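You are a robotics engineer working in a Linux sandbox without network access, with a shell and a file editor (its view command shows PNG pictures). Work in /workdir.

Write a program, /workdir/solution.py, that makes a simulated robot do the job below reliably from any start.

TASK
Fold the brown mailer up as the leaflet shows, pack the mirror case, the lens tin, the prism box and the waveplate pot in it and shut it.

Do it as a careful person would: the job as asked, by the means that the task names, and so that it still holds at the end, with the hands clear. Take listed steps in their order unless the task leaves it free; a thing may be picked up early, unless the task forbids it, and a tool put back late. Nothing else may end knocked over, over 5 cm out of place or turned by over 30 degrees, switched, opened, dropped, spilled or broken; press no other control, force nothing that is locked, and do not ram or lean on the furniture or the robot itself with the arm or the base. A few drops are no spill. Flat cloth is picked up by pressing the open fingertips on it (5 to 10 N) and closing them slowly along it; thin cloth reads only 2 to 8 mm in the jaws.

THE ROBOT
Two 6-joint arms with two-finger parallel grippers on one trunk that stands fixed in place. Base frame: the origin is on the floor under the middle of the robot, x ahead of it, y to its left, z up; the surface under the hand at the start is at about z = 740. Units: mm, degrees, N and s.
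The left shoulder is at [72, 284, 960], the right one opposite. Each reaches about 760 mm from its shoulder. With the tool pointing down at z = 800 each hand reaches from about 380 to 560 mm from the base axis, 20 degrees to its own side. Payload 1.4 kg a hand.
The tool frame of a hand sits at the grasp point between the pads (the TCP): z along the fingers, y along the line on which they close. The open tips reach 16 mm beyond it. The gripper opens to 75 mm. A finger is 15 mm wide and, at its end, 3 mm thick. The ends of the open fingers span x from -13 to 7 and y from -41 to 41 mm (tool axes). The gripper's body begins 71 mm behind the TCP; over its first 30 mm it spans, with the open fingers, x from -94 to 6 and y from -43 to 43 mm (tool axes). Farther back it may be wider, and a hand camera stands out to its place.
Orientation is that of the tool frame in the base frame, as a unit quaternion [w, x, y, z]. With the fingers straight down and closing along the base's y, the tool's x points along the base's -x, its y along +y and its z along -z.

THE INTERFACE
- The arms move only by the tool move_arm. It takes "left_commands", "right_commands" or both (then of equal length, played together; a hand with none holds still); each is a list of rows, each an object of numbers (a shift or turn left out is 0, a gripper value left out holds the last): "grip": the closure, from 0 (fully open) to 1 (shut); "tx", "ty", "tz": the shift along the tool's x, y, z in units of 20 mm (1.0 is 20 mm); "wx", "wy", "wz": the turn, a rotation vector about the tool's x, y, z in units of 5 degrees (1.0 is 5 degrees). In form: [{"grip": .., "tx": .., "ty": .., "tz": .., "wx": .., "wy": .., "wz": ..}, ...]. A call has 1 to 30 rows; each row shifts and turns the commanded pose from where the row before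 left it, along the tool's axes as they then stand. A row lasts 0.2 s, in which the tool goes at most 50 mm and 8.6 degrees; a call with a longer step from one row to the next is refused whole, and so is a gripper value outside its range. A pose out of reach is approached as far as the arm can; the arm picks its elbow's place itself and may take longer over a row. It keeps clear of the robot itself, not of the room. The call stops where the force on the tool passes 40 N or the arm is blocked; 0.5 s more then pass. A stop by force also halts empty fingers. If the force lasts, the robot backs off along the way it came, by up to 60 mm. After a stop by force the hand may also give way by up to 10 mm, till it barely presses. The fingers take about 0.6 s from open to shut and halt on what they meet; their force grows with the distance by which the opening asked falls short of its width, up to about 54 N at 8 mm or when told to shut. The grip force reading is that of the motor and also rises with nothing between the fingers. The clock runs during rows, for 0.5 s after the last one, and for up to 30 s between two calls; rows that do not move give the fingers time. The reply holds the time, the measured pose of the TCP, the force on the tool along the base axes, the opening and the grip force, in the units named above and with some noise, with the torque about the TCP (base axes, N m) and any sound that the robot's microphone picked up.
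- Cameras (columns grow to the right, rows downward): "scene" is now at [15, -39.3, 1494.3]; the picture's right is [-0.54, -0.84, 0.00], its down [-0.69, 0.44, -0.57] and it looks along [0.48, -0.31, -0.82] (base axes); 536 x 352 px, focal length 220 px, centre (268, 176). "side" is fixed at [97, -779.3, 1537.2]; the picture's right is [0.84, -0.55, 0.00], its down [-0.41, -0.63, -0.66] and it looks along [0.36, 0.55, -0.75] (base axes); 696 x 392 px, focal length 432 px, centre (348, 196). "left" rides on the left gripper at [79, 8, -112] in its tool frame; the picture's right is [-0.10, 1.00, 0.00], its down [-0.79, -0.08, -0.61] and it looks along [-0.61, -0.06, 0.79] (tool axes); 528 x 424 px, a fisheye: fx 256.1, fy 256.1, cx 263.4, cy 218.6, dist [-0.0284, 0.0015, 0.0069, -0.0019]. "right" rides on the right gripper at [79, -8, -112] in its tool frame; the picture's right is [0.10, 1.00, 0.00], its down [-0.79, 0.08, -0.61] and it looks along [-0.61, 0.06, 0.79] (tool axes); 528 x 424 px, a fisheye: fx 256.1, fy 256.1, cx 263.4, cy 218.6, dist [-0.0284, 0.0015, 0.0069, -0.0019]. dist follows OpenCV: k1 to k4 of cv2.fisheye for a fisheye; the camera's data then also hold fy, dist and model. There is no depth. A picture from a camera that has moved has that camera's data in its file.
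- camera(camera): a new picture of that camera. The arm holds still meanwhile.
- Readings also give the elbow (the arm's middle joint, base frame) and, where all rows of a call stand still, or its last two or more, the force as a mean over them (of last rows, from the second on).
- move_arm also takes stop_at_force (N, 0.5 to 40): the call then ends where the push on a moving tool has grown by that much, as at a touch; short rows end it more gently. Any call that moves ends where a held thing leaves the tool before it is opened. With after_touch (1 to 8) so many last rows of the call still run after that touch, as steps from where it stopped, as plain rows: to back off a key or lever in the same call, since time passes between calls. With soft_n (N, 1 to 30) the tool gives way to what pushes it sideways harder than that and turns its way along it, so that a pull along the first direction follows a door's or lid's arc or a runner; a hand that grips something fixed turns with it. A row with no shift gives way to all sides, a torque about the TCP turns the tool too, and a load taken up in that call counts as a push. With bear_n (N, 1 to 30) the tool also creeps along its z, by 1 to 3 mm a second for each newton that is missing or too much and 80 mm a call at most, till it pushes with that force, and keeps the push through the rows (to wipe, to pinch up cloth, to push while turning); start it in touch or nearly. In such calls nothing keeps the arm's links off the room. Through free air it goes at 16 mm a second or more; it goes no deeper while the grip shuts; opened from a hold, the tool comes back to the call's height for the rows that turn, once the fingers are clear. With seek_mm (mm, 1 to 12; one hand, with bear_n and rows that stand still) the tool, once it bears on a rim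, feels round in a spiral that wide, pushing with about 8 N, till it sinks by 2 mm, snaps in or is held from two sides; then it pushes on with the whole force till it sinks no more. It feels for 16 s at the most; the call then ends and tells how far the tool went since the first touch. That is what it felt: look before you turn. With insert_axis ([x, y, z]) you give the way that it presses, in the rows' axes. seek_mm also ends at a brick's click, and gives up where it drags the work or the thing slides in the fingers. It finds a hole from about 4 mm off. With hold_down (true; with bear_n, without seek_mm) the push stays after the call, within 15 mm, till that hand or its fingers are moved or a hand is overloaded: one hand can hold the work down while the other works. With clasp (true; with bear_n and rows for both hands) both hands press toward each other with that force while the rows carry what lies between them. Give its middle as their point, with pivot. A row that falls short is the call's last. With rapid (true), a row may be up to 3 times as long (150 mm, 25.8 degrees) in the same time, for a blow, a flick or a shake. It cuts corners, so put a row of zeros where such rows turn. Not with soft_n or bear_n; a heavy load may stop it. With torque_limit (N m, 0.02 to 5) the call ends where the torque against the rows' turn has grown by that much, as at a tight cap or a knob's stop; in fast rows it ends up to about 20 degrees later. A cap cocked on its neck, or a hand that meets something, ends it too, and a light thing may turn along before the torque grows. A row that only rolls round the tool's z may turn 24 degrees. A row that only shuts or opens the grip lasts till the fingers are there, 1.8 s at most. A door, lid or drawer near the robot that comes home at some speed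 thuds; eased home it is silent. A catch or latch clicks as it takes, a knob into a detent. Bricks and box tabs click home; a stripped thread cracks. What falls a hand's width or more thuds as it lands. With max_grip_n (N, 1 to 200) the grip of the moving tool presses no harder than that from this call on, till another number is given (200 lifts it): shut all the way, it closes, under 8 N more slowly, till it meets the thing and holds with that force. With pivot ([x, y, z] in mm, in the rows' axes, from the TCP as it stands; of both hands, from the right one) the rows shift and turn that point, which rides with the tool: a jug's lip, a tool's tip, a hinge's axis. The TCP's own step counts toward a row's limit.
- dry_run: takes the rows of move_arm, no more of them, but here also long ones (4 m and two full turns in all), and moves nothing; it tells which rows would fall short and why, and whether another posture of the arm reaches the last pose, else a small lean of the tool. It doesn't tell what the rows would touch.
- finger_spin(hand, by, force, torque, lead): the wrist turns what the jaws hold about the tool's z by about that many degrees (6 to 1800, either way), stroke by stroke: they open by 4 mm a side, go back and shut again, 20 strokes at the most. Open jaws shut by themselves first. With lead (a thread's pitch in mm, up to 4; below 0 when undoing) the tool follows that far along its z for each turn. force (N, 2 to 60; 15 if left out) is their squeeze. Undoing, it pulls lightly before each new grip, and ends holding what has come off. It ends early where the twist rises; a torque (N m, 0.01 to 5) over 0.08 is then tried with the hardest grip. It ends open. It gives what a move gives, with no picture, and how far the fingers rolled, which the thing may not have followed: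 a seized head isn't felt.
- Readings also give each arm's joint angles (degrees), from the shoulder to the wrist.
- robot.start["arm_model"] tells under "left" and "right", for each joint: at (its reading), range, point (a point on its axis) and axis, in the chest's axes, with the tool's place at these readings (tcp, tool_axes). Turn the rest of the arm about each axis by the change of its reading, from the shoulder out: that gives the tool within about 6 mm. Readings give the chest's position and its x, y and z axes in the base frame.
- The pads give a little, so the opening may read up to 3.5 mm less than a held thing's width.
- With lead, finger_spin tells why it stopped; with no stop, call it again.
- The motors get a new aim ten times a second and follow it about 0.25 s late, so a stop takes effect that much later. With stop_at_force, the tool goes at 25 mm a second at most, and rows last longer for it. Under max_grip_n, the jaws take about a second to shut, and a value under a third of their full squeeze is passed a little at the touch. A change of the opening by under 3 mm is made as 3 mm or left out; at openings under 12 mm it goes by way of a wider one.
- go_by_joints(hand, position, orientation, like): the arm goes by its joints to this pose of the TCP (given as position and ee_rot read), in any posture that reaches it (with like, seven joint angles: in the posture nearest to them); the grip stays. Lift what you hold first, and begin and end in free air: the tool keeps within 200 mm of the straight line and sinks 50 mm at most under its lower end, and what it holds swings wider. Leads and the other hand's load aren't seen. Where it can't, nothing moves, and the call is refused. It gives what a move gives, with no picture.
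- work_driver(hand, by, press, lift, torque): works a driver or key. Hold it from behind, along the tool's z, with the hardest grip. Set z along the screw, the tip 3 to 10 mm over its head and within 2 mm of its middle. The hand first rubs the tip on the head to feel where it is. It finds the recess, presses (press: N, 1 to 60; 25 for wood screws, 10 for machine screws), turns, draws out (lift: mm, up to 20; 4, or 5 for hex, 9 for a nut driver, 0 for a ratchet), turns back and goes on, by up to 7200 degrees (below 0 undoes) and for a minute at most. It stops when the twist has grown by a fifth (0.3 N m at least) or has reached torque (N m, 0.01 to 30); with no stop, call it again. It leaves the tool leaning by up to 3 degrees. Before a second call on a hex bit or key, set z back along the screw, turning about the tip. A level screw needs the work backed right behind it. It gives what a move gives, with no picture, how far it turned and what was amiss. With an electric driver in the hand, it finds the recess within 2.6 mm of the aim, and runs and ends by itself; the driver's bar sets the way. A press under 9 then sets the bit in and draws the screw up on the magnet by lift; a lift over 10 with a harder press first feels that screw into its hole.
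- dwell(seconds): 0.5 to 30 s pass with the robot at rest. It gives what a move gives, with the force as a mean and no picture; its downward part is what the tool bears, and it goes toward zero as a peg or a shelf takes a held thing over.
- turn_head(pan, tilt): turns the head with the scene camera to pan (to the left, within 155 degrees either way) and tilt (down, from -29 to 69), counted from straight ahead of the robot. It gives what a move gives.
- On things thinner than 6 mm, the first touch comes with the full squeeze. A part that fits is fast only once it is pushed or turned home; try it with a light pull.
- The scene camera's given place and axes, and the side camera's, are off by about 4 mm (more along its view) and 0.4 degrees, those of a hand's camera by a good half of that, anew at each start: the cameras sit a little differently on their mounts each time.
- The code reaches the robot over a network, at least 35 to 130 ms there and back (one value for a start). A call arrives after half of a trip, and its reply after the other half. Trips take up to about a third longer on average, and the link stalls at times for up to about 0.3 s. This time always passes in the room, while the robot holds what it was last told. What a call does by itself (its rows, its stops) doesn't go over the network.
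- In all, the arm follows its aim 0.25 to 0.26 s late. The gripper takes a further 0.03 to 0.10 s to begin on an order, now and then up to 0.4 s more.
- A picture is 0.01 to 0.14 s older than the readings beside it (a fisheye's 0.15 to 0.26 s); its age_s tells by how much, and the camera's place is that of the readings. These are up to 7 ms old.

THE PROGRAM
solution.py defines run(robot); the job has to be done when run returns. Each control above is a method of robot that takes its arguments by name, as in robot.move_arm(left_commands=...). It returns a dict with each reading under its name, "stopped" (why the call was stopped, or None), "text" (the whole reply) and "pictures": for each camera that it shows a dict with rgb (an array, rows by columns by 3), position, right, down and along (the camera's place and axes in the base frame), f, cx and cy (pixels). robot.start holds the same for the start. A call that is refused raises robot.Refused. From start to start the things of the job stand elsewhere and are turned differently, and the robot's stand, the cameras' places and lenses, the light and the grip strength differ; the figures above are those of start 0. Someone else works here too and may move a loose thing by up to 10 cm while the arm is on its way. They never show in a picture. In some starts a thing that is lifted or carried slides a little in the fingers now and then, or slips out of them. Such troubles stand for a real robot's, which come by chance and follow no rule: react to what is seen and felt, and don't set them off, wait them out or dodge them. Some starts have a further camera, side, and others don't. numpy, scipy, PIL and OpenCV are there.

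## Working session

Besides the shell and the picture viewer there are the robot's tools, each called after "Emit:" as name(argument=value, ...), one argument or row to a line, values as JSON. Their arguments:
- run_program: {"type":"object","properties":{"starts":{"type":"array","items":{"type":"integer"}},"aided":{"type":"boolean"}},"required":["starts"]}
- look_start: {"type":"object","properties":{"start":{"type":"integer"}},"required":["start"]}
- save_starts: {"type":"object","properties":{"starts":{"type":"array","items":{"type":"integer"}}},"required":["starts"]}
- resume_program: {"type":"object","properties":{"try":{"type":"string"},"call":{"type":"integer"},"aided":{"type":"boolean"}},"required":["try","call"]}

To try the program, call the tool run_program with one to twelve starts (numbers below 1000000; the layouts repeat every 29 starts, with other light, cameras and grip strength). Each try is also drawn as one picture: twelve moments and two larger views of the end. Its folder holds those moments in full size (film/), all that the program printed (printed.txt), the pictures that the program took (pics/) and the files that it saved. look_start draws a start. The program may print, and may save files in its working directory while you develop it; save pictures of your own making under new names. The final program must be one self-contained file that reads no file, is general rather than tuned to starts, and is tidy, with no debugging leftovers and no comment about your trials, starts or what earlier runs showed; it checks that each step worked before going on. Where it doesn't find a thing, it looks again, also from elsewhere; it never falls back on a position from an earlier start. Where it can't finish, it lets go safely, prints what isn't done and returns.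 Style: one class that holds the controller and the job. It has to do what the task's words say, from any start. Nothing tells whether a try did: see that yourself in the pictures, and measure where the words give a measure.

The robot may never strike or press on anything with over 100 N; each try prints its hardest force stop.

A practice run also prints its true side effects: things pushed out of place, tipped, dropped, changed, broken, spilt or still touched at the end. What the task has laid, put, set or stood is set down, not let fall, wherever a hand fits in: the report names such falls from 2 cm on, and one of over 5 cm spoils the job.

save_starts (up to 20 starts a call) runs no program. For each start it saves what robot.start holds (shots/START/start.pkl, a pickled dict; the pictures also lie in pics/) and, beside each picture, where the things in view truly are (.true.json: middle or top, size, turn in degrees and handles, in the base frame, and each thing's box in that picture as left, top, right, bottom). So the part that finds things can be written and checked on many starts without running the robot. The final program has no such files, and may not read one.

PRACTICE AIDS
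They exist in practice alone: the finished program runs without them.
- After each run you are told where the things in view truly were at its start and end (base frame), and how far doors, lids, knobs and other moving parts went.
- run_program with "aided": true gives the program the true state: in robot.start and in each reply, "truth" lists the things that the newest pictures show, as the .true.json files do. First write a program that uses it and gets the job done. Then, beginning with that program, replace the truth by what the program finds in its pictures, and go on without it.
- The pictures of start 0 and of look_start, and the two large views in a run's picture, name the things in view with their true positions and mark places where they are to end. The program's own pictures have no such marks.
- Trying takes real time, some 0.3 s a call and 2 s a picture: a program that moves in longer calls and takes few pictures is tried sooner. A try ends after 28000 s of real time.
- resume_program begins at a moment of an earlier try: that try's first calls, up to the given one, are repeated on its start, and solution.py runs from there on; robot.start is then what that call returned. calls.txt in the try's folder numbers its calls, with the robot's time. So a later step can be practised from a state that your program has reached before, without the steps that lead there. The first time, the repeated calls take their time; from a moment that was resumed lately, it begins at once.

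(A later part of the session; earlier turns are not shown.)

View /workdir/tmp/a.png

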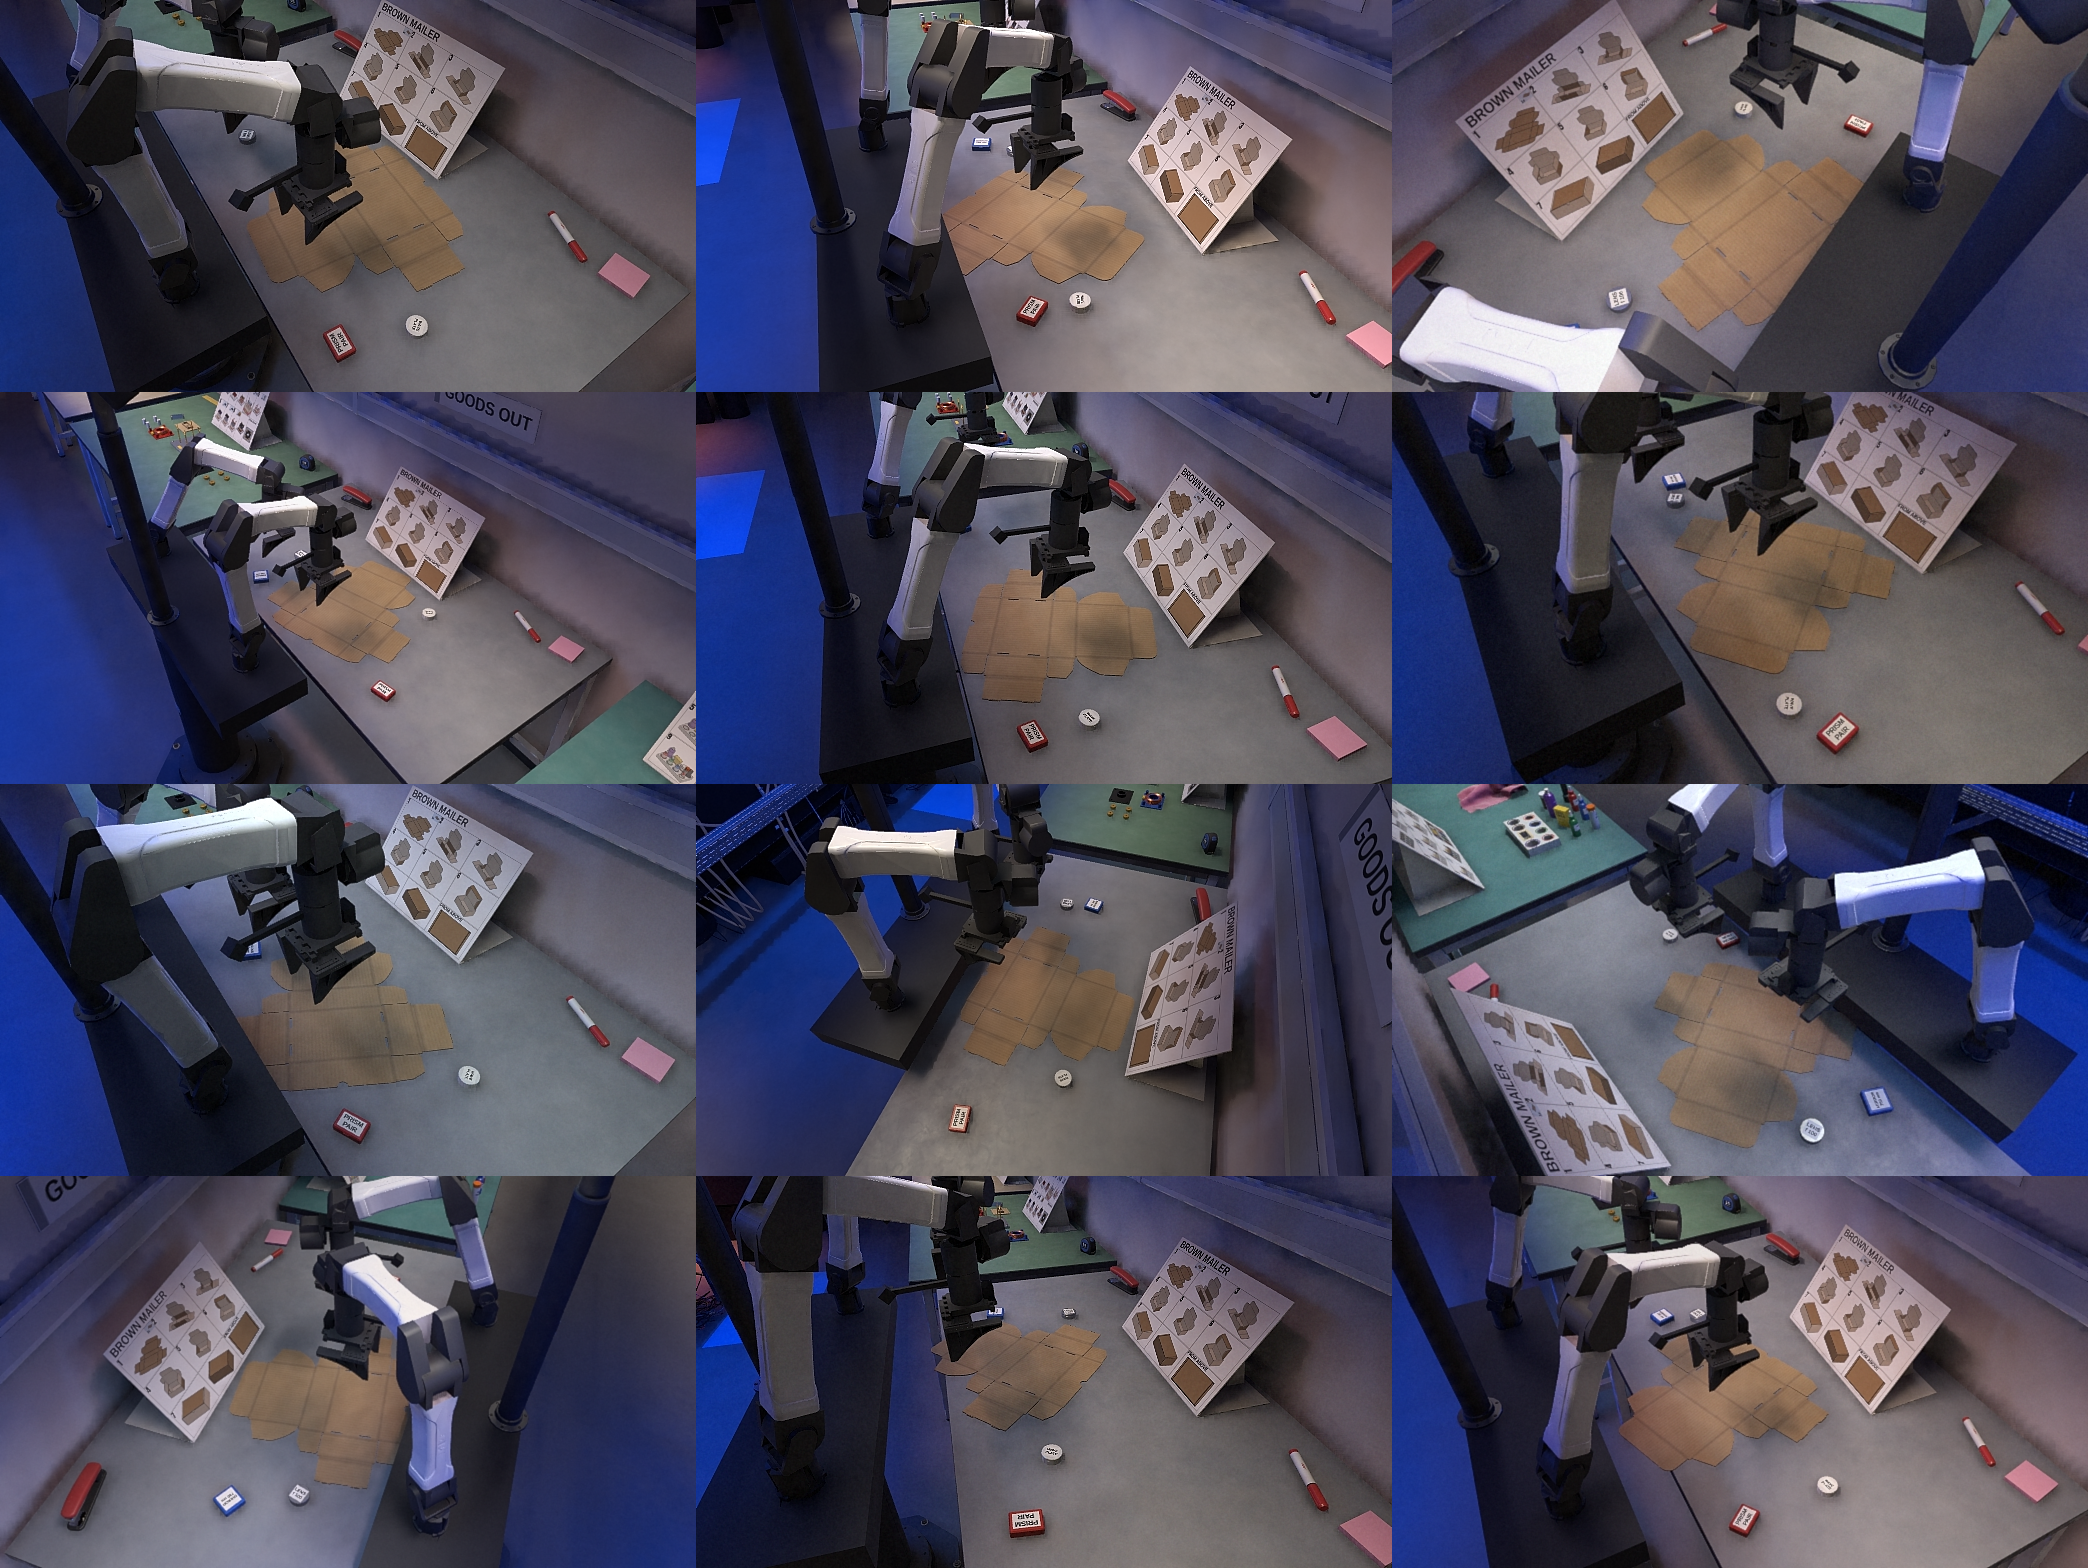

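View /workdir/tmp/b.png

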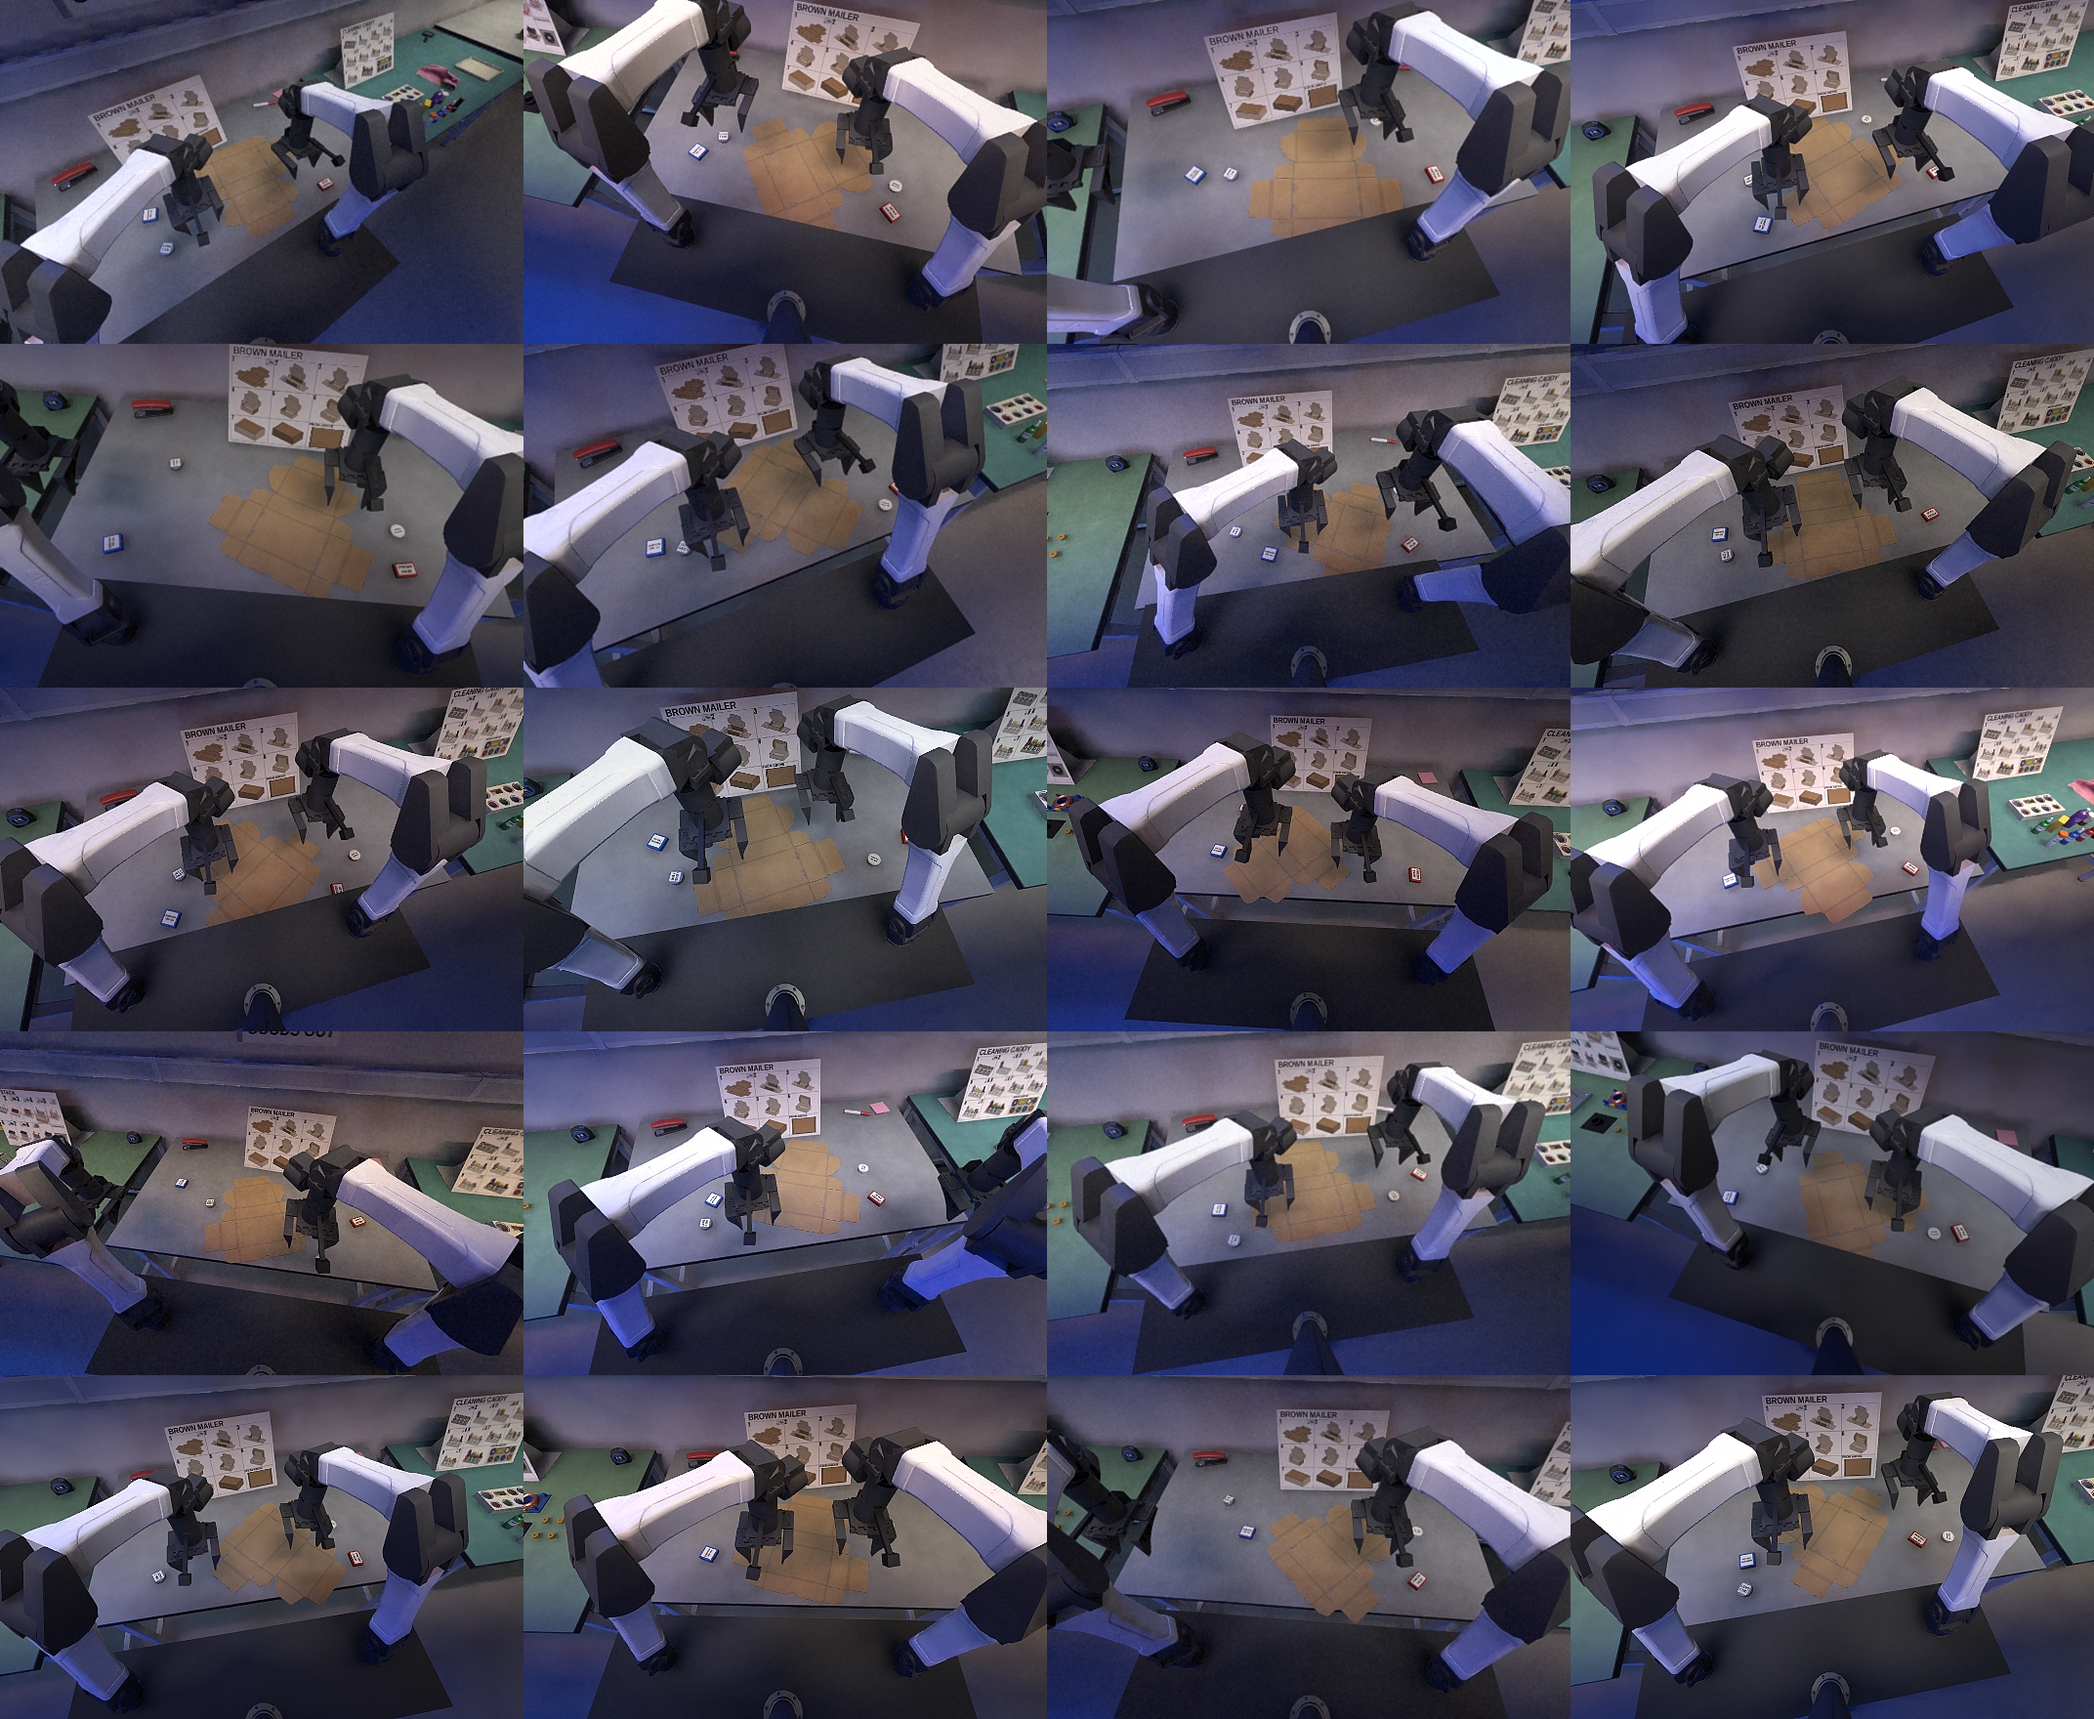

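Emit:
save_starts(
  starts=[20,21,22,23,24,25,26,27,28],
)

```text
shots/20: start.pkl, pics/000_scene.true.json, pics/000_right.true.json, pics/000_left.true.json, pics/000_side.true.json
shots/21: start.pkl, pics/000_scene.true.json, pics/000_right.true.json, pics/000_left.true.json, pics/000_side.true.json
shots/22: start.pkl, pics/000_scene.true.json, pics/000_right.true.json, pics/000_left.true.json, pics/000_side.true.json
shots/23: start.pkl, pics/000_scene.true.json, pics/000_right.true.json, pics/000_left.true.json, pics/000_side.true.json
shots/24: start.pkl, pics/000_scene.true.json, pics/000_right.true.json, pics/000_left.true.json, pics/000_side.true.json
shots/25: start.pkl, pics/000_scene.true.json, pics/000_right.true.json, pics/000_left.true.json, pics/000_side.true.json
shots/26: start.pkl, pics/000_scene.true.json, pics/000_right.true.json, pics/000_left.true.json, pics/000_side.true.json
shots/27: start.pkl, pics/000_scene.true.json, pics/000_right.true.json, pics/000_left.true.json, pics/000_side.true.json
shots/28: start.pkl, pics/000_scene.true.json, pics/000_right.true.json, pics/000_left.true.json, pics/000_side.true.json
```

```bash
cd /workdir; python3 -c "
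import json,glob,pickle
for s in range(20,29):
    d={}
    for f in glob.glob(f'shots/{s}/pics/*.true.json'):
        for t in json.load(open(f))['things']: d[t['name']]=t
    st=pickle.load(open(f'shots/{s}/start.pkl','rb'))
    print(s, list(st['pictures']), [(n[:6],t['centre'][:2],t['yaw']) for n,t in d.items() if 'moves' not in t and 'centre' in t])
"; python3 -c "
import importlib
for m in 'mujoco matplotlib numba torch sklearn skimage pybullet trimesh'.split():
    try: importlib.import_module(m); print(m,'yes')
    except Exception as e: print(m,'no')
"; which gcc g++ cc
```

```text
20 ['scene', 'right', 'left', 'side'] [('brown ', [364.0, -62.0], -54.0), ('mirror', [394.0, 328.0], 173.0), ('lens t', [286.0, 230.0], -67.0), ('prism ', [385.0, -384.0], 19.0), ('wavepl', [467.0, -535.0], 10.0)]
21 ['scene', 'right', 'left', 'side'] [('brown ', [408.0, -152.0], -72.0), ('mirror', [411.0, 222.0], 22.0), ('lens t', [597.0, 184.0], 139.0), ('prism ', [395.0, -542.0], -140.0), ('wavepl', [651.0, -539.0], 104.0)]
22 ['scene', 'right', 'left', 'side'] [('brown ', [316.0, -25.0], -111.0), ('mirror', [516.0, 312.0], -170.0), ('lens t', [295.0, 350.0], -177.0), ('prism ', [328.0, -357.0], -18.0), ('wavepl', [496.0, -341.0], 6.0)]
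23 ['scene', 'right', 'left', 'side'] [('brown ', [448.0, 58.0], 31.0), ('mirror', [552.0, 350.0], 63.0), ('lens t', [345.0, 481.0], -150.0), ('prism ', [295.0, -247.0], -58.0), ('wavepl', [410.0, -392.0], -176.0)]
24 ['scene', 'right', 'left', 'side'] [('brown ', [378.0, -29.0], -79.0), ('mirror', [577.0, 299.0], -42.0), ('lens t', [486.0, 336.0], 67.0), ('prism ', [292.0, -280.0], 128.0), ('wavepl', [483.0, -475.0], -160.0)]
25 ['scene', 'right', 'left', 'side'] [('brown ', [340.0, 11.0], -69.0), ('mirror', [288.0, 370.0], 77.0), ('lens t', [450.0, 324.0], 115.0), ('prism ', [605.0, -293.0], 49.0), ('wavepl', [495.0, -263.0], -96.0)]
26 ['scene', 'right', 'left', 'side'] [('brown ', [506.0, 82.0], 118.0), ('mirror', [376.0, 374.0], -70.0), ('lens t', [481.0, 453.0], -53.0), ('prism ', [437.0, -319.0], 86.0), ('wavepl', [306.0, -301.0], 42.0)]
27 ['scene', 'right', 'left', 'side'] [('brown ', [431.0, -84.0], -39.0), ('mirror', [404.0, 252.0], 142.0), ('lens t', [423.0, 336.0], -94.0), ('prism ', [482.0, -510.0], 10.0), ('wavepl', [481.0, -423.0], -95.0)]
28 ['scene', 'right', 'left', 'side'] [('brown ', [432.0, 90.0], 177.0), ('mirror', [341.0, 301.0], -98.0), ('lens t', [565.0, 286.0], -96.0), ('prism ', [264.0, -184.0], 167.0), ('wavepl', [387.0, -358.0], -106.0)]
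mujoco yes
matplotlib no
numba no
torch no
sklearn no
skimage no
pybullet no
trimesh nowhich: no gcc in (/usr/local/sbin:/usr/local/bin:/usr/sbin:/usr/bin:/sbin:/bin)
which: no g++ in (/usr/local/sbin:/usr/local/bin:/usr/sbin:/usr/bin:/sbin:/bin)
which: no cc in (/usr/local/sbin:/usr/local/bin:/usr/sbin:/usr/bin:/sbin:/bin)
```

```bash
cd /workdir; python3 -c "import mujoco; print(mujoco.__version__)"; mkdir -p dev; cat > dev/base.py <<'EOF'
import numpy as np, cv2, pickle, time
from scipy.spatial.transform import Rotation as Rot, Slerp
np.set_printoptions(precision=1, suppress=True, linewidth=200)

def pose(p, R):
    T = np.eye(4); T[:3, :3] = R; T[:3, 3] = p
    return T
def rot(v, deg=None):
    v = np.asarray(v, float)
    if deg is not None: v = v / np.linalg.norm(v) * deg
    return Rot.from_rotvec(np.radians(v)).as_matrix()
DOWN = np.diag([-1., 1., -1.])
def tool(yaw=0, pitch=0, roll=0):
    # pitch>0: fingers point forward (away from the camera side)
    return rot([0, 0, yaw]) @ rot([0, -pitch, 0]) @ rot([roll, 0, 0]) @ DOWN
def read_pose(r, h):
    w, x, y, z = r[h + '_ee_rot']
    return pose(r[h + '_position'], Rot.from_quat([x, y, z, w]).as_matrix())
def between(A, B, t):
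    rv = Rot.from_matrix(A[:3, :3].T @ B[:3, :3]).as_rotvec()
    return pose(A[:3, 3] + t * (B[:3, 3] - A[:3, 3]), A[:3, :3] @ Rot.from_rotvec(rv * t).as_matrix())
def gap(A, B):
    return np.linalg.norm(A[:3, 3] - B[:3, 3]), np.degrees(Rot.from_matrix(A[:3, :3].T @ B[:3, :3]).magnitude())
def row(A, B, g=None):
    D = np.linalg.inv(A) @ B
    w = np.degrees(Rot.from_matrix(D[:3, :3]).as_rotvec()) / 5
    t = D[:3, 3] / 20
    r = dict(tx=t[0], ty=t[1], tz=t[2], wx=w[0], wy=w[1], wz=w[2])
    if g is not None: r['grip'] = g
    return {k: float(v) for k, v in r.items()}

class Dev:
    def __init__(s, robot):
        s.robot = robot; s.r = robot.start; s.log = []; s.n = 0
        s.cmd = {h: read_pose(s.r, h) for h in ('left', 'right')}
    def note(s, r, tag=''):
        s.r = r
        s.log.append((tag, {k: v for k, v in r.items()}))
        return r
    def save(s):
        pickle.dump(s.log, open('log.pkl', 'wb'))
    def pic(s, c, tag=''):
        return s.note(s.robot.camera(camera=c), 'pic ' + c + ' ' + tag)
    def show(s, h, tag=''):
        T = read_pose(s.r, h); C = s.cmd[h]
        print(tag, h, 't=%.1f' % s.r['clock'], 'p', T[:3, 3], 'err', T[:3, 3] - C[:3, 3], np.degrees(Rot.from_matrix(T[:3, :3] @ C[:3, :3].T).as_rotvec()), 'F', s.r[h + '_contact_force'], 'w', s.r[h + '_width'], 'q', s.r[h + '_joint angles'], s.r['stopped'] or '')
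    def go(s, left=None, right=None, gl=None, gr=None, mm=35, deg=7, **kw):
        tg = {h: T for h, T in (('left', left), ('right', right)) if T is not None}
        g = dict(left=gl, right=gr)
        n = max(1, *[int(np.ceil(max(gap(s.cmd[h], T)[0] / mm, gap(s.cmd[h], T)[1] / deg))) for h, T in tg.items()])
        rows = {h: [row(between(s.cmd[h], T, i / n), between(s.cmd[h], T, (i + 1) / n), g[h]) for i in range(n)] for h, T in tg.items()}
        for i in range(0, n, 30):
            s.note(s.robot.move_arm(**{h + '_commands': v[i:i + 30] for h, v in rows.items()}, **kw), 'go')
            if s.r['stopped']: break
        for h, T in tg.items(): s.cmd[h] = T
        for h in tg: s.show(h)
        if s.r['stopped']:
            for h in tg: s.cmd[h] = read_pose(s.r, h)
        return s.r
EOF
cat > dev/e1.py <<'EOF'
def run(robot):
    import os
    print(os.getcwd(), list(robot.start))
    d = Dev(robot)
    r = d.go(left=pose([300, 450, 1000], tool(20)), right=pose([300, -450, 1000], tool(-20)))
    print(r['text']); print(list(r), list(r['pictures']))
    d.note(robot.dwell(seconds=1)); d.show('right')
    d.pic('scene'); d.pic('side')
    for i in range(3):
        d.go(right=d.cmd['right'])
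    d.go(right=pose([520, -60, 900], tool(0, 30)))
    d.pic('right')
    d.go(right=pose([640, 0, 880], tool(0, 30)))
    d.pic('right')
    d.go(right=pose([450, -50, 900], tool(0, -20)))
    d.pic('right')
    d.go(right=pose([350, -50, 850], tool(0, -20)))
    d.pic('right')
    d.go(right=pose([350, -200, 790], tool(0, 0)))
    d.pic('right'); d.pic('side')
    d.go(right=d.cmd['right'], gr=1); d.note(robot.dwell(seconds=1))
    d.pic('right')
    print(d.r['text'])
    print(d.r['truth'])
    d.save()
EOF
cat dev/base.py dev/e1.py > solution.py
```

```text
3.10.0
```

Emit:
run_program(
  starts=[4],
  aided=true,
)

```text
start 4: the program ran to its end; ended at 19 s after 21 calls; force stops 0; side effects: wj mailer lid is still touched; picture: runs/003_start4/film.png
truly, at the start (base frame, mm): brown mailer middle [354.0, -49.0, 741.0], turned -111.0 degrees; mirror case middle [290.0, 457.0, 749.0], turned 21.0 degrees; brown mailer inside top [357.0, -50.0, 743.0], turned -111.0 degrees; lens tin middle [594.0, 343.0, 749.0], turned 16.0 degrees; prism box middle [282.0, -377.0, 749.0], turned -80.0 degrees; waveplate pot middle [400.0, -373.0, 749.0], turned -71.0 degrees; brown mailer right back ear middle [395.0, -209.0, 741.0], turned to 0.0 degrees (shut 90.0, open 0.0); brown mailer right outer wall middle [303.0, -179.0, 741.0], turned to 0.0 degrees (shut 90.0, open 0.0); brown mailer right wall top middle [290.0, -212.0, 741.0], turned to 0.0 degrees (shut 90.0, open 0.0); brown mailer right inner wall middle [278.0, -244.0, 741.0], turned to 0.0 degrees (shut 90.0, open 0.0); brown mailer back wall middle [445.0, -84.0, 741.0], turned to -0.0 degrees (shut 90.0, open 0.0); brown mailer right front ear middle [215.0, -139.0, 741.0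], turned to -0.0 degrees (shut 90.0, open 0.0); brown mailer right lid wing middle [493.0, -232.0, 741.0], turned to 0.0 degrees (shut 90.0, open 0.0); brown mailer lid middle [535.0, -119.0, 741.0], turned to 0.0 degrees (shut 90.0, open 0.0); brown mailer front wall middle [263.0, -13.0, 741.0], turned to 0.0 degrees (shut 90.0, open 0.0); brown mailer left back ear middle [493.0, 42.0, 741.0], turned to 0.0 degrees (shut 90.0, open 0.0)
truly, at the end (base frame, mm): brown mailer middle [381.0, -75.0, 742.0], turned -111.0 degrees; mirror case middle [290.0, 457.0, 749.0], turned 21.0 degrees; brown mailer inside top [385.0, -76.0, 743.0], turned -111.0 degrees; lens tin middle [594.0, 343.0, 749.0], turned 16.0 degrees; prism box middle [282.0, -377.0, 749.0], turned -80.0 degrees; waveplate pot middle [400.0, -373.0, 749.0], turned -71.0 degrees; brown mailer right lid wing middle [522.0, -257.0, 742.0], turned to 0.2 degrees (shut 90.0, open 0.0); brown mailer lid middle [563.0, -143.0, 741.0], turned to 0.0 degrees (shut 90.0, open 0.0); brown mailer back wall middle [473.0, -109.0, 742.0], turned to -0.0 degrees (shut 90.0, open 0.0); brown mailer tuck flap middle [650.0, -176.0, 742.0], turned to 0.2 degrees (shut 90.0, open 0.0); brown mailer right back ear middle [424.0, -235.0, 742.0], turned to 0.2 degrees (shut 90.0, open 0.0); brown mailer left lid wing middle [607.0, -31.0, 742.0], turned to 0.2 degrees (shut 90.0, open 0.0); brown mailer right outer wall middle [332.0, -206.0, 742.0], turned to 0.0 degrees (shut 90.0, open 0.0); brown mailer left back ear middle [520.0, 17.0, 742.0], turned to 0.2 degrees (shut 90.0, open 0.0); brown mailer right wall top middle [320.0, -238.0, 742.0], turned to 0.0 degrees (shut 90.0, open 0.0); brown mailer right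 inner wall middle [308.0, -270.0, 742.0], turned to 0.0 degrees (shut 90.0, open 0.0)
truly, parts that move: brown mailer right back ear turns from 90 (shut) to 0 (open) degrees: 0 at the start, 0 to 0.2 on the way, 0.2 at the end; brown mailer right outer wall turns from 90 (shut) to 0 (open) degrees: 0 at the start, 0 to 0 on the way, 0 at the end; brown mailer right wall top turns from 90 (shut) to 0 (open) degrees: 0 at the start, 0 to 0 on the way, 0 at the end; brown mailer right inner wall turns from 90 (shut) to 0 (open) degrees: 0 at the start, 0 to 0 on the way, 0 at the end; brown mailer back wall turns from 90 (shut) to 0 (open) degrees: -0 at the start, -0 to -0 on the way, -0 at the end; brown mailer right front ear turns from 90 (shut) to 0 (open) degrees: -0 at the start, -0 to -0 on the way, -0 at the end; brown mailer right lid wing turns from 90 (shut) to 0 (open) degrees: 0 at the start, 0 to 0.2 on the way, 0.2 at the end; brown mailer lid turns from 90 (shut) to 0 (open) degrees: 0 at the start, 0 to 0 on the way, 0 at the end
343.0, 749.0], 'size': [48.0, 48.0, 18.0], 'yaw': 16.0, 'tilt': 0, 'foot_top_z': [740.0, 758.0]}, {'name': 'prism box', 'centre': [282.0, -377.0, 749.0], 'size': [58.0, 40.0, 18.0], 'yaw': -80.0, 'tilt': 0, 'foot_top_z': [740.0, 758.0]}, {'name': 'waveplate pot', 'centre': [400.0, -373.0, 749.0], 'size': [42.0, 42.0, 18.0], 'yaw': -71.0, 'tilt': 0, 'foot_top_z': [740.0, 758.0]}, {'name': 'brown mailer right lid wing', 'centre': [522.0, -257.0, 742.0], 'handles': [[528.0, -283.0, 742.0]], 'moves': 'turns', 'axis': [-0.94, 0.35, 0.0], 'pivot': [528.0, -234.0, 741.0], 'now': 0.2, 'shut_open': [90.0, 0.0]}, {'name': 'brown mailer lid', 'centre': [563.0, -143.0, 741.0], 'moves': 'turns', 'axis': [-0.35, -0.94, 0.0], 'pivot': [503.0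, -121.0, 741.0], 'now': 0.0, 'shut_open': [90.0, 0.0]}, {'name': 'brown mailer back wall', 'centre': [473.0, -109.0, 742.0], 'moves': 'turns', 'axis': [-0.35, -0.94, 0.0], 'pivot': [444.0, -98.0, 742.0], 'now': -0.0, 'shut_open': [90.0, 0.0]}, {'name': 'brown mailer tuck flap', 'centre': [650.0, -176.0, 742.0], 'handles': [[669.0, -183.0, 742.0]], 'moves': 'turns', 'axis': [-0.35, -0.94, 0.0], 'pivot': [624.0, -166.0, 741.0], 'now': 0.2, 'shut_open': [90.0, 0.0]}, {'name': 'brown mailer right back ear', 'centre': [424.0, -235.0, 742.0], 'handles': [[412.0, -257.0, 742.0]], 'moves': 'turns', 'axis': [-0.94, 0.35, 0.0], 'pivot': [437.0, -208.0, 742.0], 'now': 0.2, 'shut_open': [90.0, 0.0]}, {'name': 'brown mailer left lid wing', 'centre': [607.0, -31.0, 742.0], 'handles': [[629.0, -15.0, 742.0]], 'moves': 'turns', 'axis': [0.94, -0.35, 0.0], 'pivot': [596.0, -52.0, 741.0], 'now': 0.2, 'shut_open': [90.0, 0.0]}, {'name': 'brown mailer right outer wall', 'centre': [332.0, -206.0, 742.0], 'moves': 'turns', 'axis': [-0.94, 0.35, 0.0], 'pivot': [343.0, -176.0, 742.0], 'now': 0.0, 'shut_open': [90.0, 0.0]}, {'name': 'brown mailer left back ear', 'centre': [520.0, 17.0, 742.0], 'handles': [[525.0, 42.0, 742.0]], 'moves': 'turns', 'axis': [0.94, -0.35, 0.0], 'pivot': [511.0, -12.0, 742.0], 'now': 0.2, 'shut_open': [90.0, 0.0]}, {'name': 'brown mailer right wall top', 'centre': [320.0, -238.0, 742.0], 'moves': 'turns', 'axis': [-0.94, 0.35, 0.0], 'pivot': [321.0, -235.0, 742.0], 'now': 0.0, 'shut_open': [90.0, 0.0]}, {'name': 'brown mailer right inner wall', 'centre': [308.0, -270.0, 742.0], 'handles': [[299.0, -292.0, 742.0]], 'moves': 'turns', 'axis': [-0.94, 0.35, 0.0], 'pivot': [319.0, -241.0, 742.0], 'now': 0.0, 'shut_open': [90.0, 0.0]}]
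```

```bash
cd /workdir; ls -R runs/003_start4 | head -80; cut -c1-300 runs/003_start4/printed.txt; cut -c1-200 runs/003_start4/calls.txt
```

```text
runs/003_start4:
calls.txt
film
film.png
log.pkl
pics
printed.txt
solution.py

runs/003_start4/film:
00_0s.png
01_0s.png
02_4s.png
03_4s.png
04_4s.png
05_10s.png
06_10s.png
07_16s.png
08_16s.png
09_16s.png
10_19s.png
11_19s.png

runs/003_start4/pics:
000_left.json
000_left.png
000_right.json
000_right.png
000_scene.json
000_scene.png
000_side.json
000_side.png
003_scene.json
003_scene.png
004_side.json
004_side.png
010_right.json
010_right.png
012_right.json
012_right.png
014_right.json
014_right.png
016_right.json
016_right.png
019_right.json
019_right.png
020_side.json
020_side.png
023_right.json
023_right.png
/workdir/runs/003_start4 ['stopped', 'text', 'clock', 'left_position', 'left_ee_rot', 'left_contact_force', 'left_torque', 'left_width', 'left_finger_force', 'left_joint angles', 'left_elbow', 'right_position', 'right_ee_rot', 'right_contact_force', 'right_torque', 'right_width', 'right_finger_force
 left t=2.4 p [301.2 452.8 998.6] err [ 1.2  2.8 -1.4] [0.2 0.2 0. ] F [1.6, 1.8, 1.2] w 74.9 q [-30.6, 12.6, 0.0, 86.4, 81.1, 90.2, -10.6] 
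 right t=2.4 p [ 297.9 -447.7 1000.8] err [-2.1  2.3  0.8] [-0.3  0.2 -0. ] F [-2.0, 1.5, -1.2] w 74.9 q [-30.1, 11.3, 0.0, 87.4, 81.2, 90.3, -10.0] 
clock: 2.4
left_position: [301.2, 452.8, 998.6]
left_ee_rot: [-0.001, -0.174, 0.985, 0.002]
left_contact_force: [1.6, 1.8, 1.2]
left_torque: [0.01, 0.02, -0.01]
left_width: 74.9
left_finger_force: 0.0
left_joint angles: [-30.6, 12.6, 0.0, 86.4, 81.1, 90.2, -10.6]
left_elbow: [126.9, 339.1, 1218.0]
right_position: [297.9, -447.7, 1000.8]
right_ee_rot: [-0.001, 0.174, 0.985, -0.003]
right_contact_force: [-2.0, 1.5, -1.2]
right_torque: [-0.02, -0.03, -0.01]
right_width: 74.9
right_finger_force: 0.0
right_joint angles: [-30.1, 11.3, 0.0, 87.4, 81.2, 90.3, -10.0]
right_elbow: [121.9, -335.9, 1219.0]
left joints allow a turn about the tool's z of: [110.0, -130.0]
right joints allow a turn about the tool's z of: [130.0, -110.0]
chest position: [0.1, -0.2, 960.0]
chest axes: [[1.0, 0.0, 0.0], [0.0, 1.0, 0.0], [0.0, 0.0, 1.0]]
head pan, tilt: [4.9, 61.6]
['stopped', 'text', 'clock', 'left_position', 'left_ee_rot', 'left_contact_force', 'left_torque', 'left_width', 'left_finger_force', 'left_joint angles', 'left_elbow', 'right_position', 'right_ee_rot', 'right_contact_force', 'right_torque', 'right_width', 'right_finger_force', 'right_joint angles', 
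 right t=4.0 p [ 298.  -447.8 1000.8] err [-2.   2.2  0.8] [-0.3  0.2 -0.1] F [-1.1, 0.3, -1.7] w 74.9 q [-30.1, 11.3, 0.0, 87.4, 81.2, 90.3, -10.0] 
 right t=5.0 p [ 298.  -447.9 1000.9] err [-2.   2.1  0.9] [-0.3  0.2 -0.1] F [-1.5, 1.0, -0.7] w 74.9 q [-30.1, 11.3, 0.0, 87.4, 81.2, 90.3, -10.0] 
 right t=5.8 p [ 298.  -447.9 1000.9] err [-2.   2.1  0.9] [-0.3  0.2 -0.1] F [-1.6, 1.3, -2.7] w 74.9 q [-30.1, 11.3, 0.0, 87.4, 81.2, 90.3, -10.0] 
 right t=6.6 p [ 298.1 -447.9 1000.9] err [-1.9  2.1  0.9] [-0.3  0.2 -0.1] F [-1.3, 0.3, -1.6] w 74.9 q [-30.1, 11.3, 0.0, 87.4, 81.2, 90.3, -10.0] 
 right t=10.0 p [518.9 -61.8 904.7] err [-1.1 -1.8  4.7] [0.4 0.3 0.5] F [-3.3, -1.9, -0.7] w 74.9 q [29.7, 41.0, 0.0, 67.8, 44.6, 103.8, 26.1] 
 right t=11.1 p [579.1 -29.4 899.6] err [-60.9 -29.4  19.6] [ 1.  -1.   0.3] F [-2.0, -1.0, -0.6] w 74.9 q [29.6, 68.3, 0.0, 18.6, 64.9, 103.8, 26.1] 
 right t=12.4 p [523.4 -45.1 883.8] err [ 73.4   4.9 -16.2] [ -0.6 -36.6   0.6] F [-0.8, -0.5, -1.5] w 74.9 q [29.3, 67.6, 0.0, 20.7, 77.5, 98.6, 27.8] 
 right t=13.9 p [472.9 -48.9 779.4] err [122.9   1.1 -70.6] [ -1.  -35.3   0.3] F [3.3, 2.9, -1.5] w 74.9 q [31.7, 53.8, 0.0, 71.4, 42.2, 98.8, 30.6] 
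 right t=15.6 p [ 536.  -175.1  768.5] err [186.   24.9 -21.5] [  2.9 -42.4   0.6] F [1.1, 2.7, 5.5] w 74.6 q [16.4, 40.6, 0.0, 110.1, -12.6, 98.2, 12.6] 
 right t=17.0 p [ 536.4 -195.1  766.1] err [186.4   4.9 -23.9] [ -0.1 -42.1  -0.8] F [1.1, -1.8, 2.6] w 0.0 q [14.9, 40.7, 0.0, 110.5, -12.3, 100.3, 11.9] 
taken
[{'name': 'brown mailer', 'centre': [381.0, -75.0, 742.0], 'size': [216.0, 133.0, 3.0], 'yaw': -111.0, 'tilt': 0, 'foot_top_z': [740.0, 743.0]}, {'name': 'mirror case', 'centre': [290.0, 457.0, 749.0], 'size': [52.0, 52.0, 18.0], 'yaw': 21.0, 'tilt': 0, 'foot_top_z': [740.0, 758.0]}, {'name': 'brown
1 2.4 s move_arm
2 4.0 s dwell
3 4.1 s camera
4 4.2 s camera
5 5.0 s move_arm
6 5.8 s move_arm
7 6.6 s move_arm
8 10.0 s move_arm
9 10.1 s camera
10 11.1 s move_arm
11 11.2 s camera
12 12.4 s move_arm
13 12.5 s camera
14 13.9 s move_arm
15 14.0 s camera
16 15.6 s move_arm
17 15.7 s camera
18 15.8 s camera
19 17.0 s move_arm
20 18.6 s dwell
21 18.7 s camera
```

View /workdir/runs/003_start4/film.png

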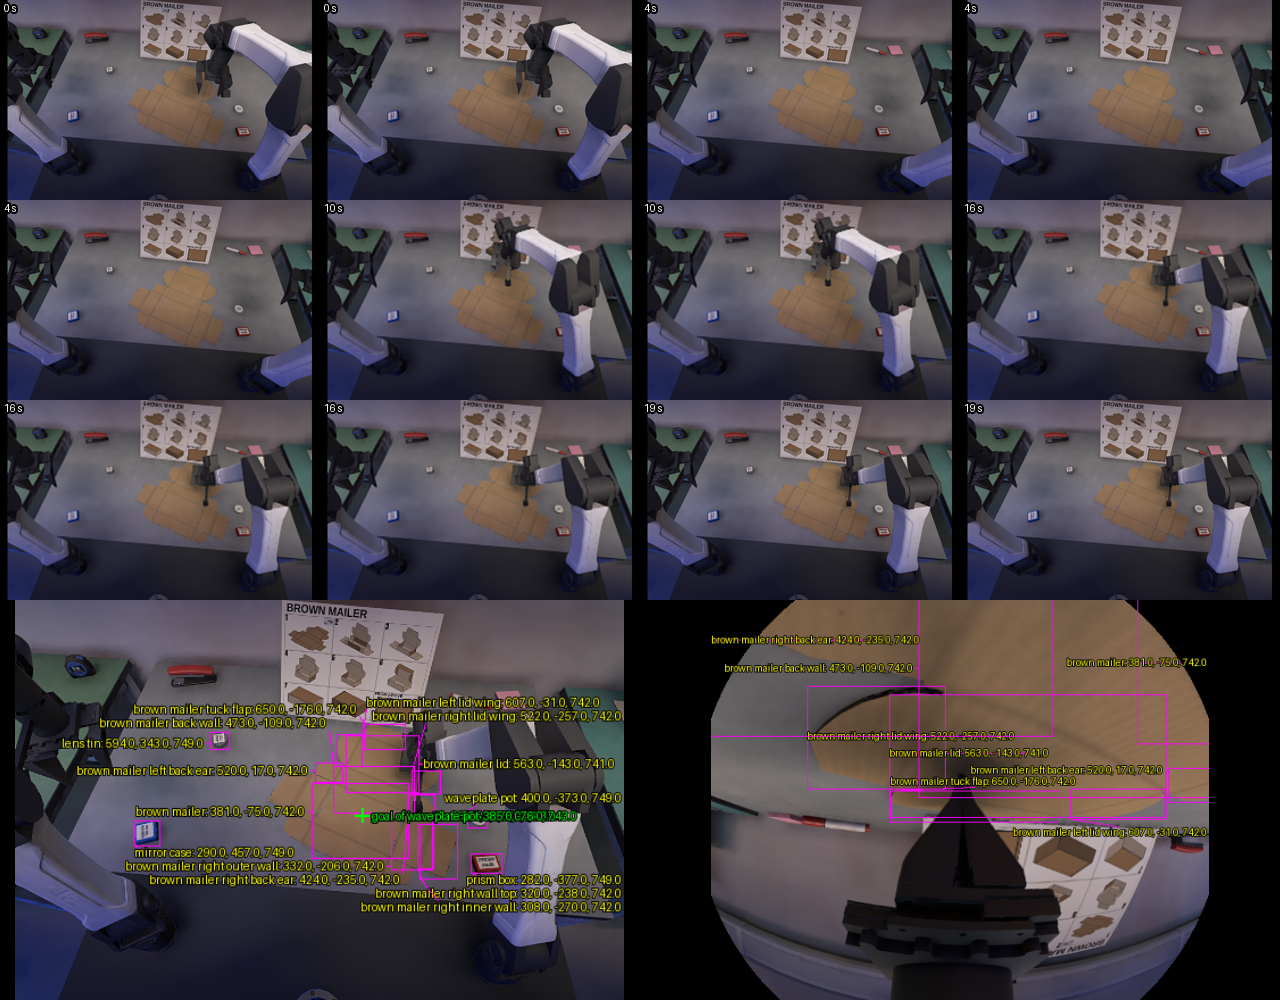

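```bash
cd /workdir; python3 -c "
import pickle
L=pickle.load(open('runs/003_start4/log.pkl','rb'))
for t,r in L:
    print(t,[l for l in r['text'].split('\n') if not l.startswith(('left','right_','chest','head','clock'))], [k for k in r if not k.startswith(('left','right_'))], list(r['pictures']))
" | cut -c1-500
python3 -c "
from PIL import Image
W=Image.new('RGB',(528*3,424*2))
for i,n in enumerate(['010','012','014','016','019','023']):
    W.paste(Image.open(f'runs/003_start4/pics/{n}_right.png'),((i%3)*528,(i//3)*424))
W.save('tmp/a.png')
Image.open('runs/003_start4/pics/004_side.png').resize((1392,784),Image.LANCZOS).save('tmp/b.png')"
```

```text
go ["right joints allow a turn about the tool's z of: [130.0, -110.0]"] ['stopped', 'text', 'clock', "right joints allow a turn about the tool's z of", 'chest position', 'chest axes', 'head pan, tilt', 'truth', 'pictures'] []
 [] ['stopped', 'text', 'clock', 'chest position', 'chest axes', 'head pan, tilt', 'truth', 'pictures'] []
pic scene  ['taken'] ['stopped', 'text', 'taken', 'truth', 'pictures'] ['scene']
pic side  ['taken'] ['stopped', 'text', 'taken', 'truth', 'pictures'] ['side']
go ["right joints allow a turn about the tool's z of: [130.0, -110.0]"] ['stopped', 'text', 'clock', "right joints allow a turn about the tool's z of", 'chest position', 'chest axes', 'head pan, tilt', 'truth', 'pictures'] []
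go ["right joints allow a turn about the tool's z of: [130.0, -110.0]"] ['stopped', 'text', 'clock', "right joints allow a turn about the tool's z of", 'chest position', 'chest axes', 'head pan, tilt', 'truth', 'pictures'] []
go ["right joints allow a turn about the tool's z of: [130.0, -110.0]"] ['stopped', 'text', 'clock', "right joints allow a turn about the tool's z of", 'chest position', 'chest axes', 'head pan, tilt', 'truth', 'pictures'] []
go ["right joints allow a turn about the tool's z of: [90.0, -150.0]"] ['stopped', 'text', 'clock', "right joints allow a turn about the tool's z of", 'chest position', 'chest axes', 'head pan, tilt', 'truth', 'pictures'] []
pic right  ['taken'] ['stopped', 'text', 'taken', 'truth', 'pictures'] ['right']
go ["right hand out of reach, approached as far as the arm can: row 2 (row 2: the arm can't take that pose from this posture; short by 4.0 mm and 0.0 degrees)", "right joints allow a turn about the tool's z of: [90.0, 0.0]"] ['stopped', 'text', 'clock', 'right hand out of reach, approached as far as the arm can', "right joints allow a turn about the tool's z of", 'chest position', 'chest axes', 'head pan, tilt', 'truth', 'pictures'] []
pic right  ['taken'] ['stopped', 'text', 'taken', 'truth', 'pictures'] ['right']
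go ["right hand out of reach, approached as far as the arm can: row 3 (row 3: the arm can't take that pose from this posture; short by 24.0 mm and 6.0 degrees)", "right joints allow a turn about the tool's z of: [90.0, 0.0]"] ['stopped', 'text', 'clock', 'right hand out of reach, approached as far as the arm can', "right joints allow a turn about the tool's z of", 'chest position', 'chest axes', 'head pan, tilt', 'truth', 'pictures'] []
pic right  ['taken'] ['stopped', 'text', 'taken', 'truth', 'pictures'] ['right']
go ["right joints allow a turn about the tool's z of: [80.0, -150.0]"] ['stopped', 'text', 'clock', "right joints allow a turn about the tool's z of", 'chest position', 'chest axes', 'head pan, tilt', 'truth', 'pictures'] []
pic right  ['taken'] ['stopped', 'text', 'taken', 'truth', 'pictures'] ['right']
go ["right joints allow a turn about the tool's z of: [100.0, -130.0]"] ['stopped', 'text', 'clock', "right joints allow a turn about the tool's z of", 'chest position', 'chest axes', 'head pan, tilt', 'truth', 'pictures'] []
pic right  ['taken'] ['stopped', 'text', 'taken', 'truth', 'pictures'] ['right']
pic side  ['taken'] ['stopped', 'text', 'taken', 'truth', 'pictures'] ['side']
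go ["right joints allow a turn about the tool's z of: [100.0, -130.0]"] ['stopped', 'text', 'clock', "right joints allow a turn about the tool's z of", 'chest position', 'chest axes', 'head pan, tilt', 'truth', 'pictures'] []
 [] ['stopped', 'text', 'clock', 'chest position', 'chest axes', 'head pan, tilt', 'truth', 'pictures'] []
pic right  ['taken'] ['stopped', 'text', 'taken', 'truth', 'pictures'] ['right']
```

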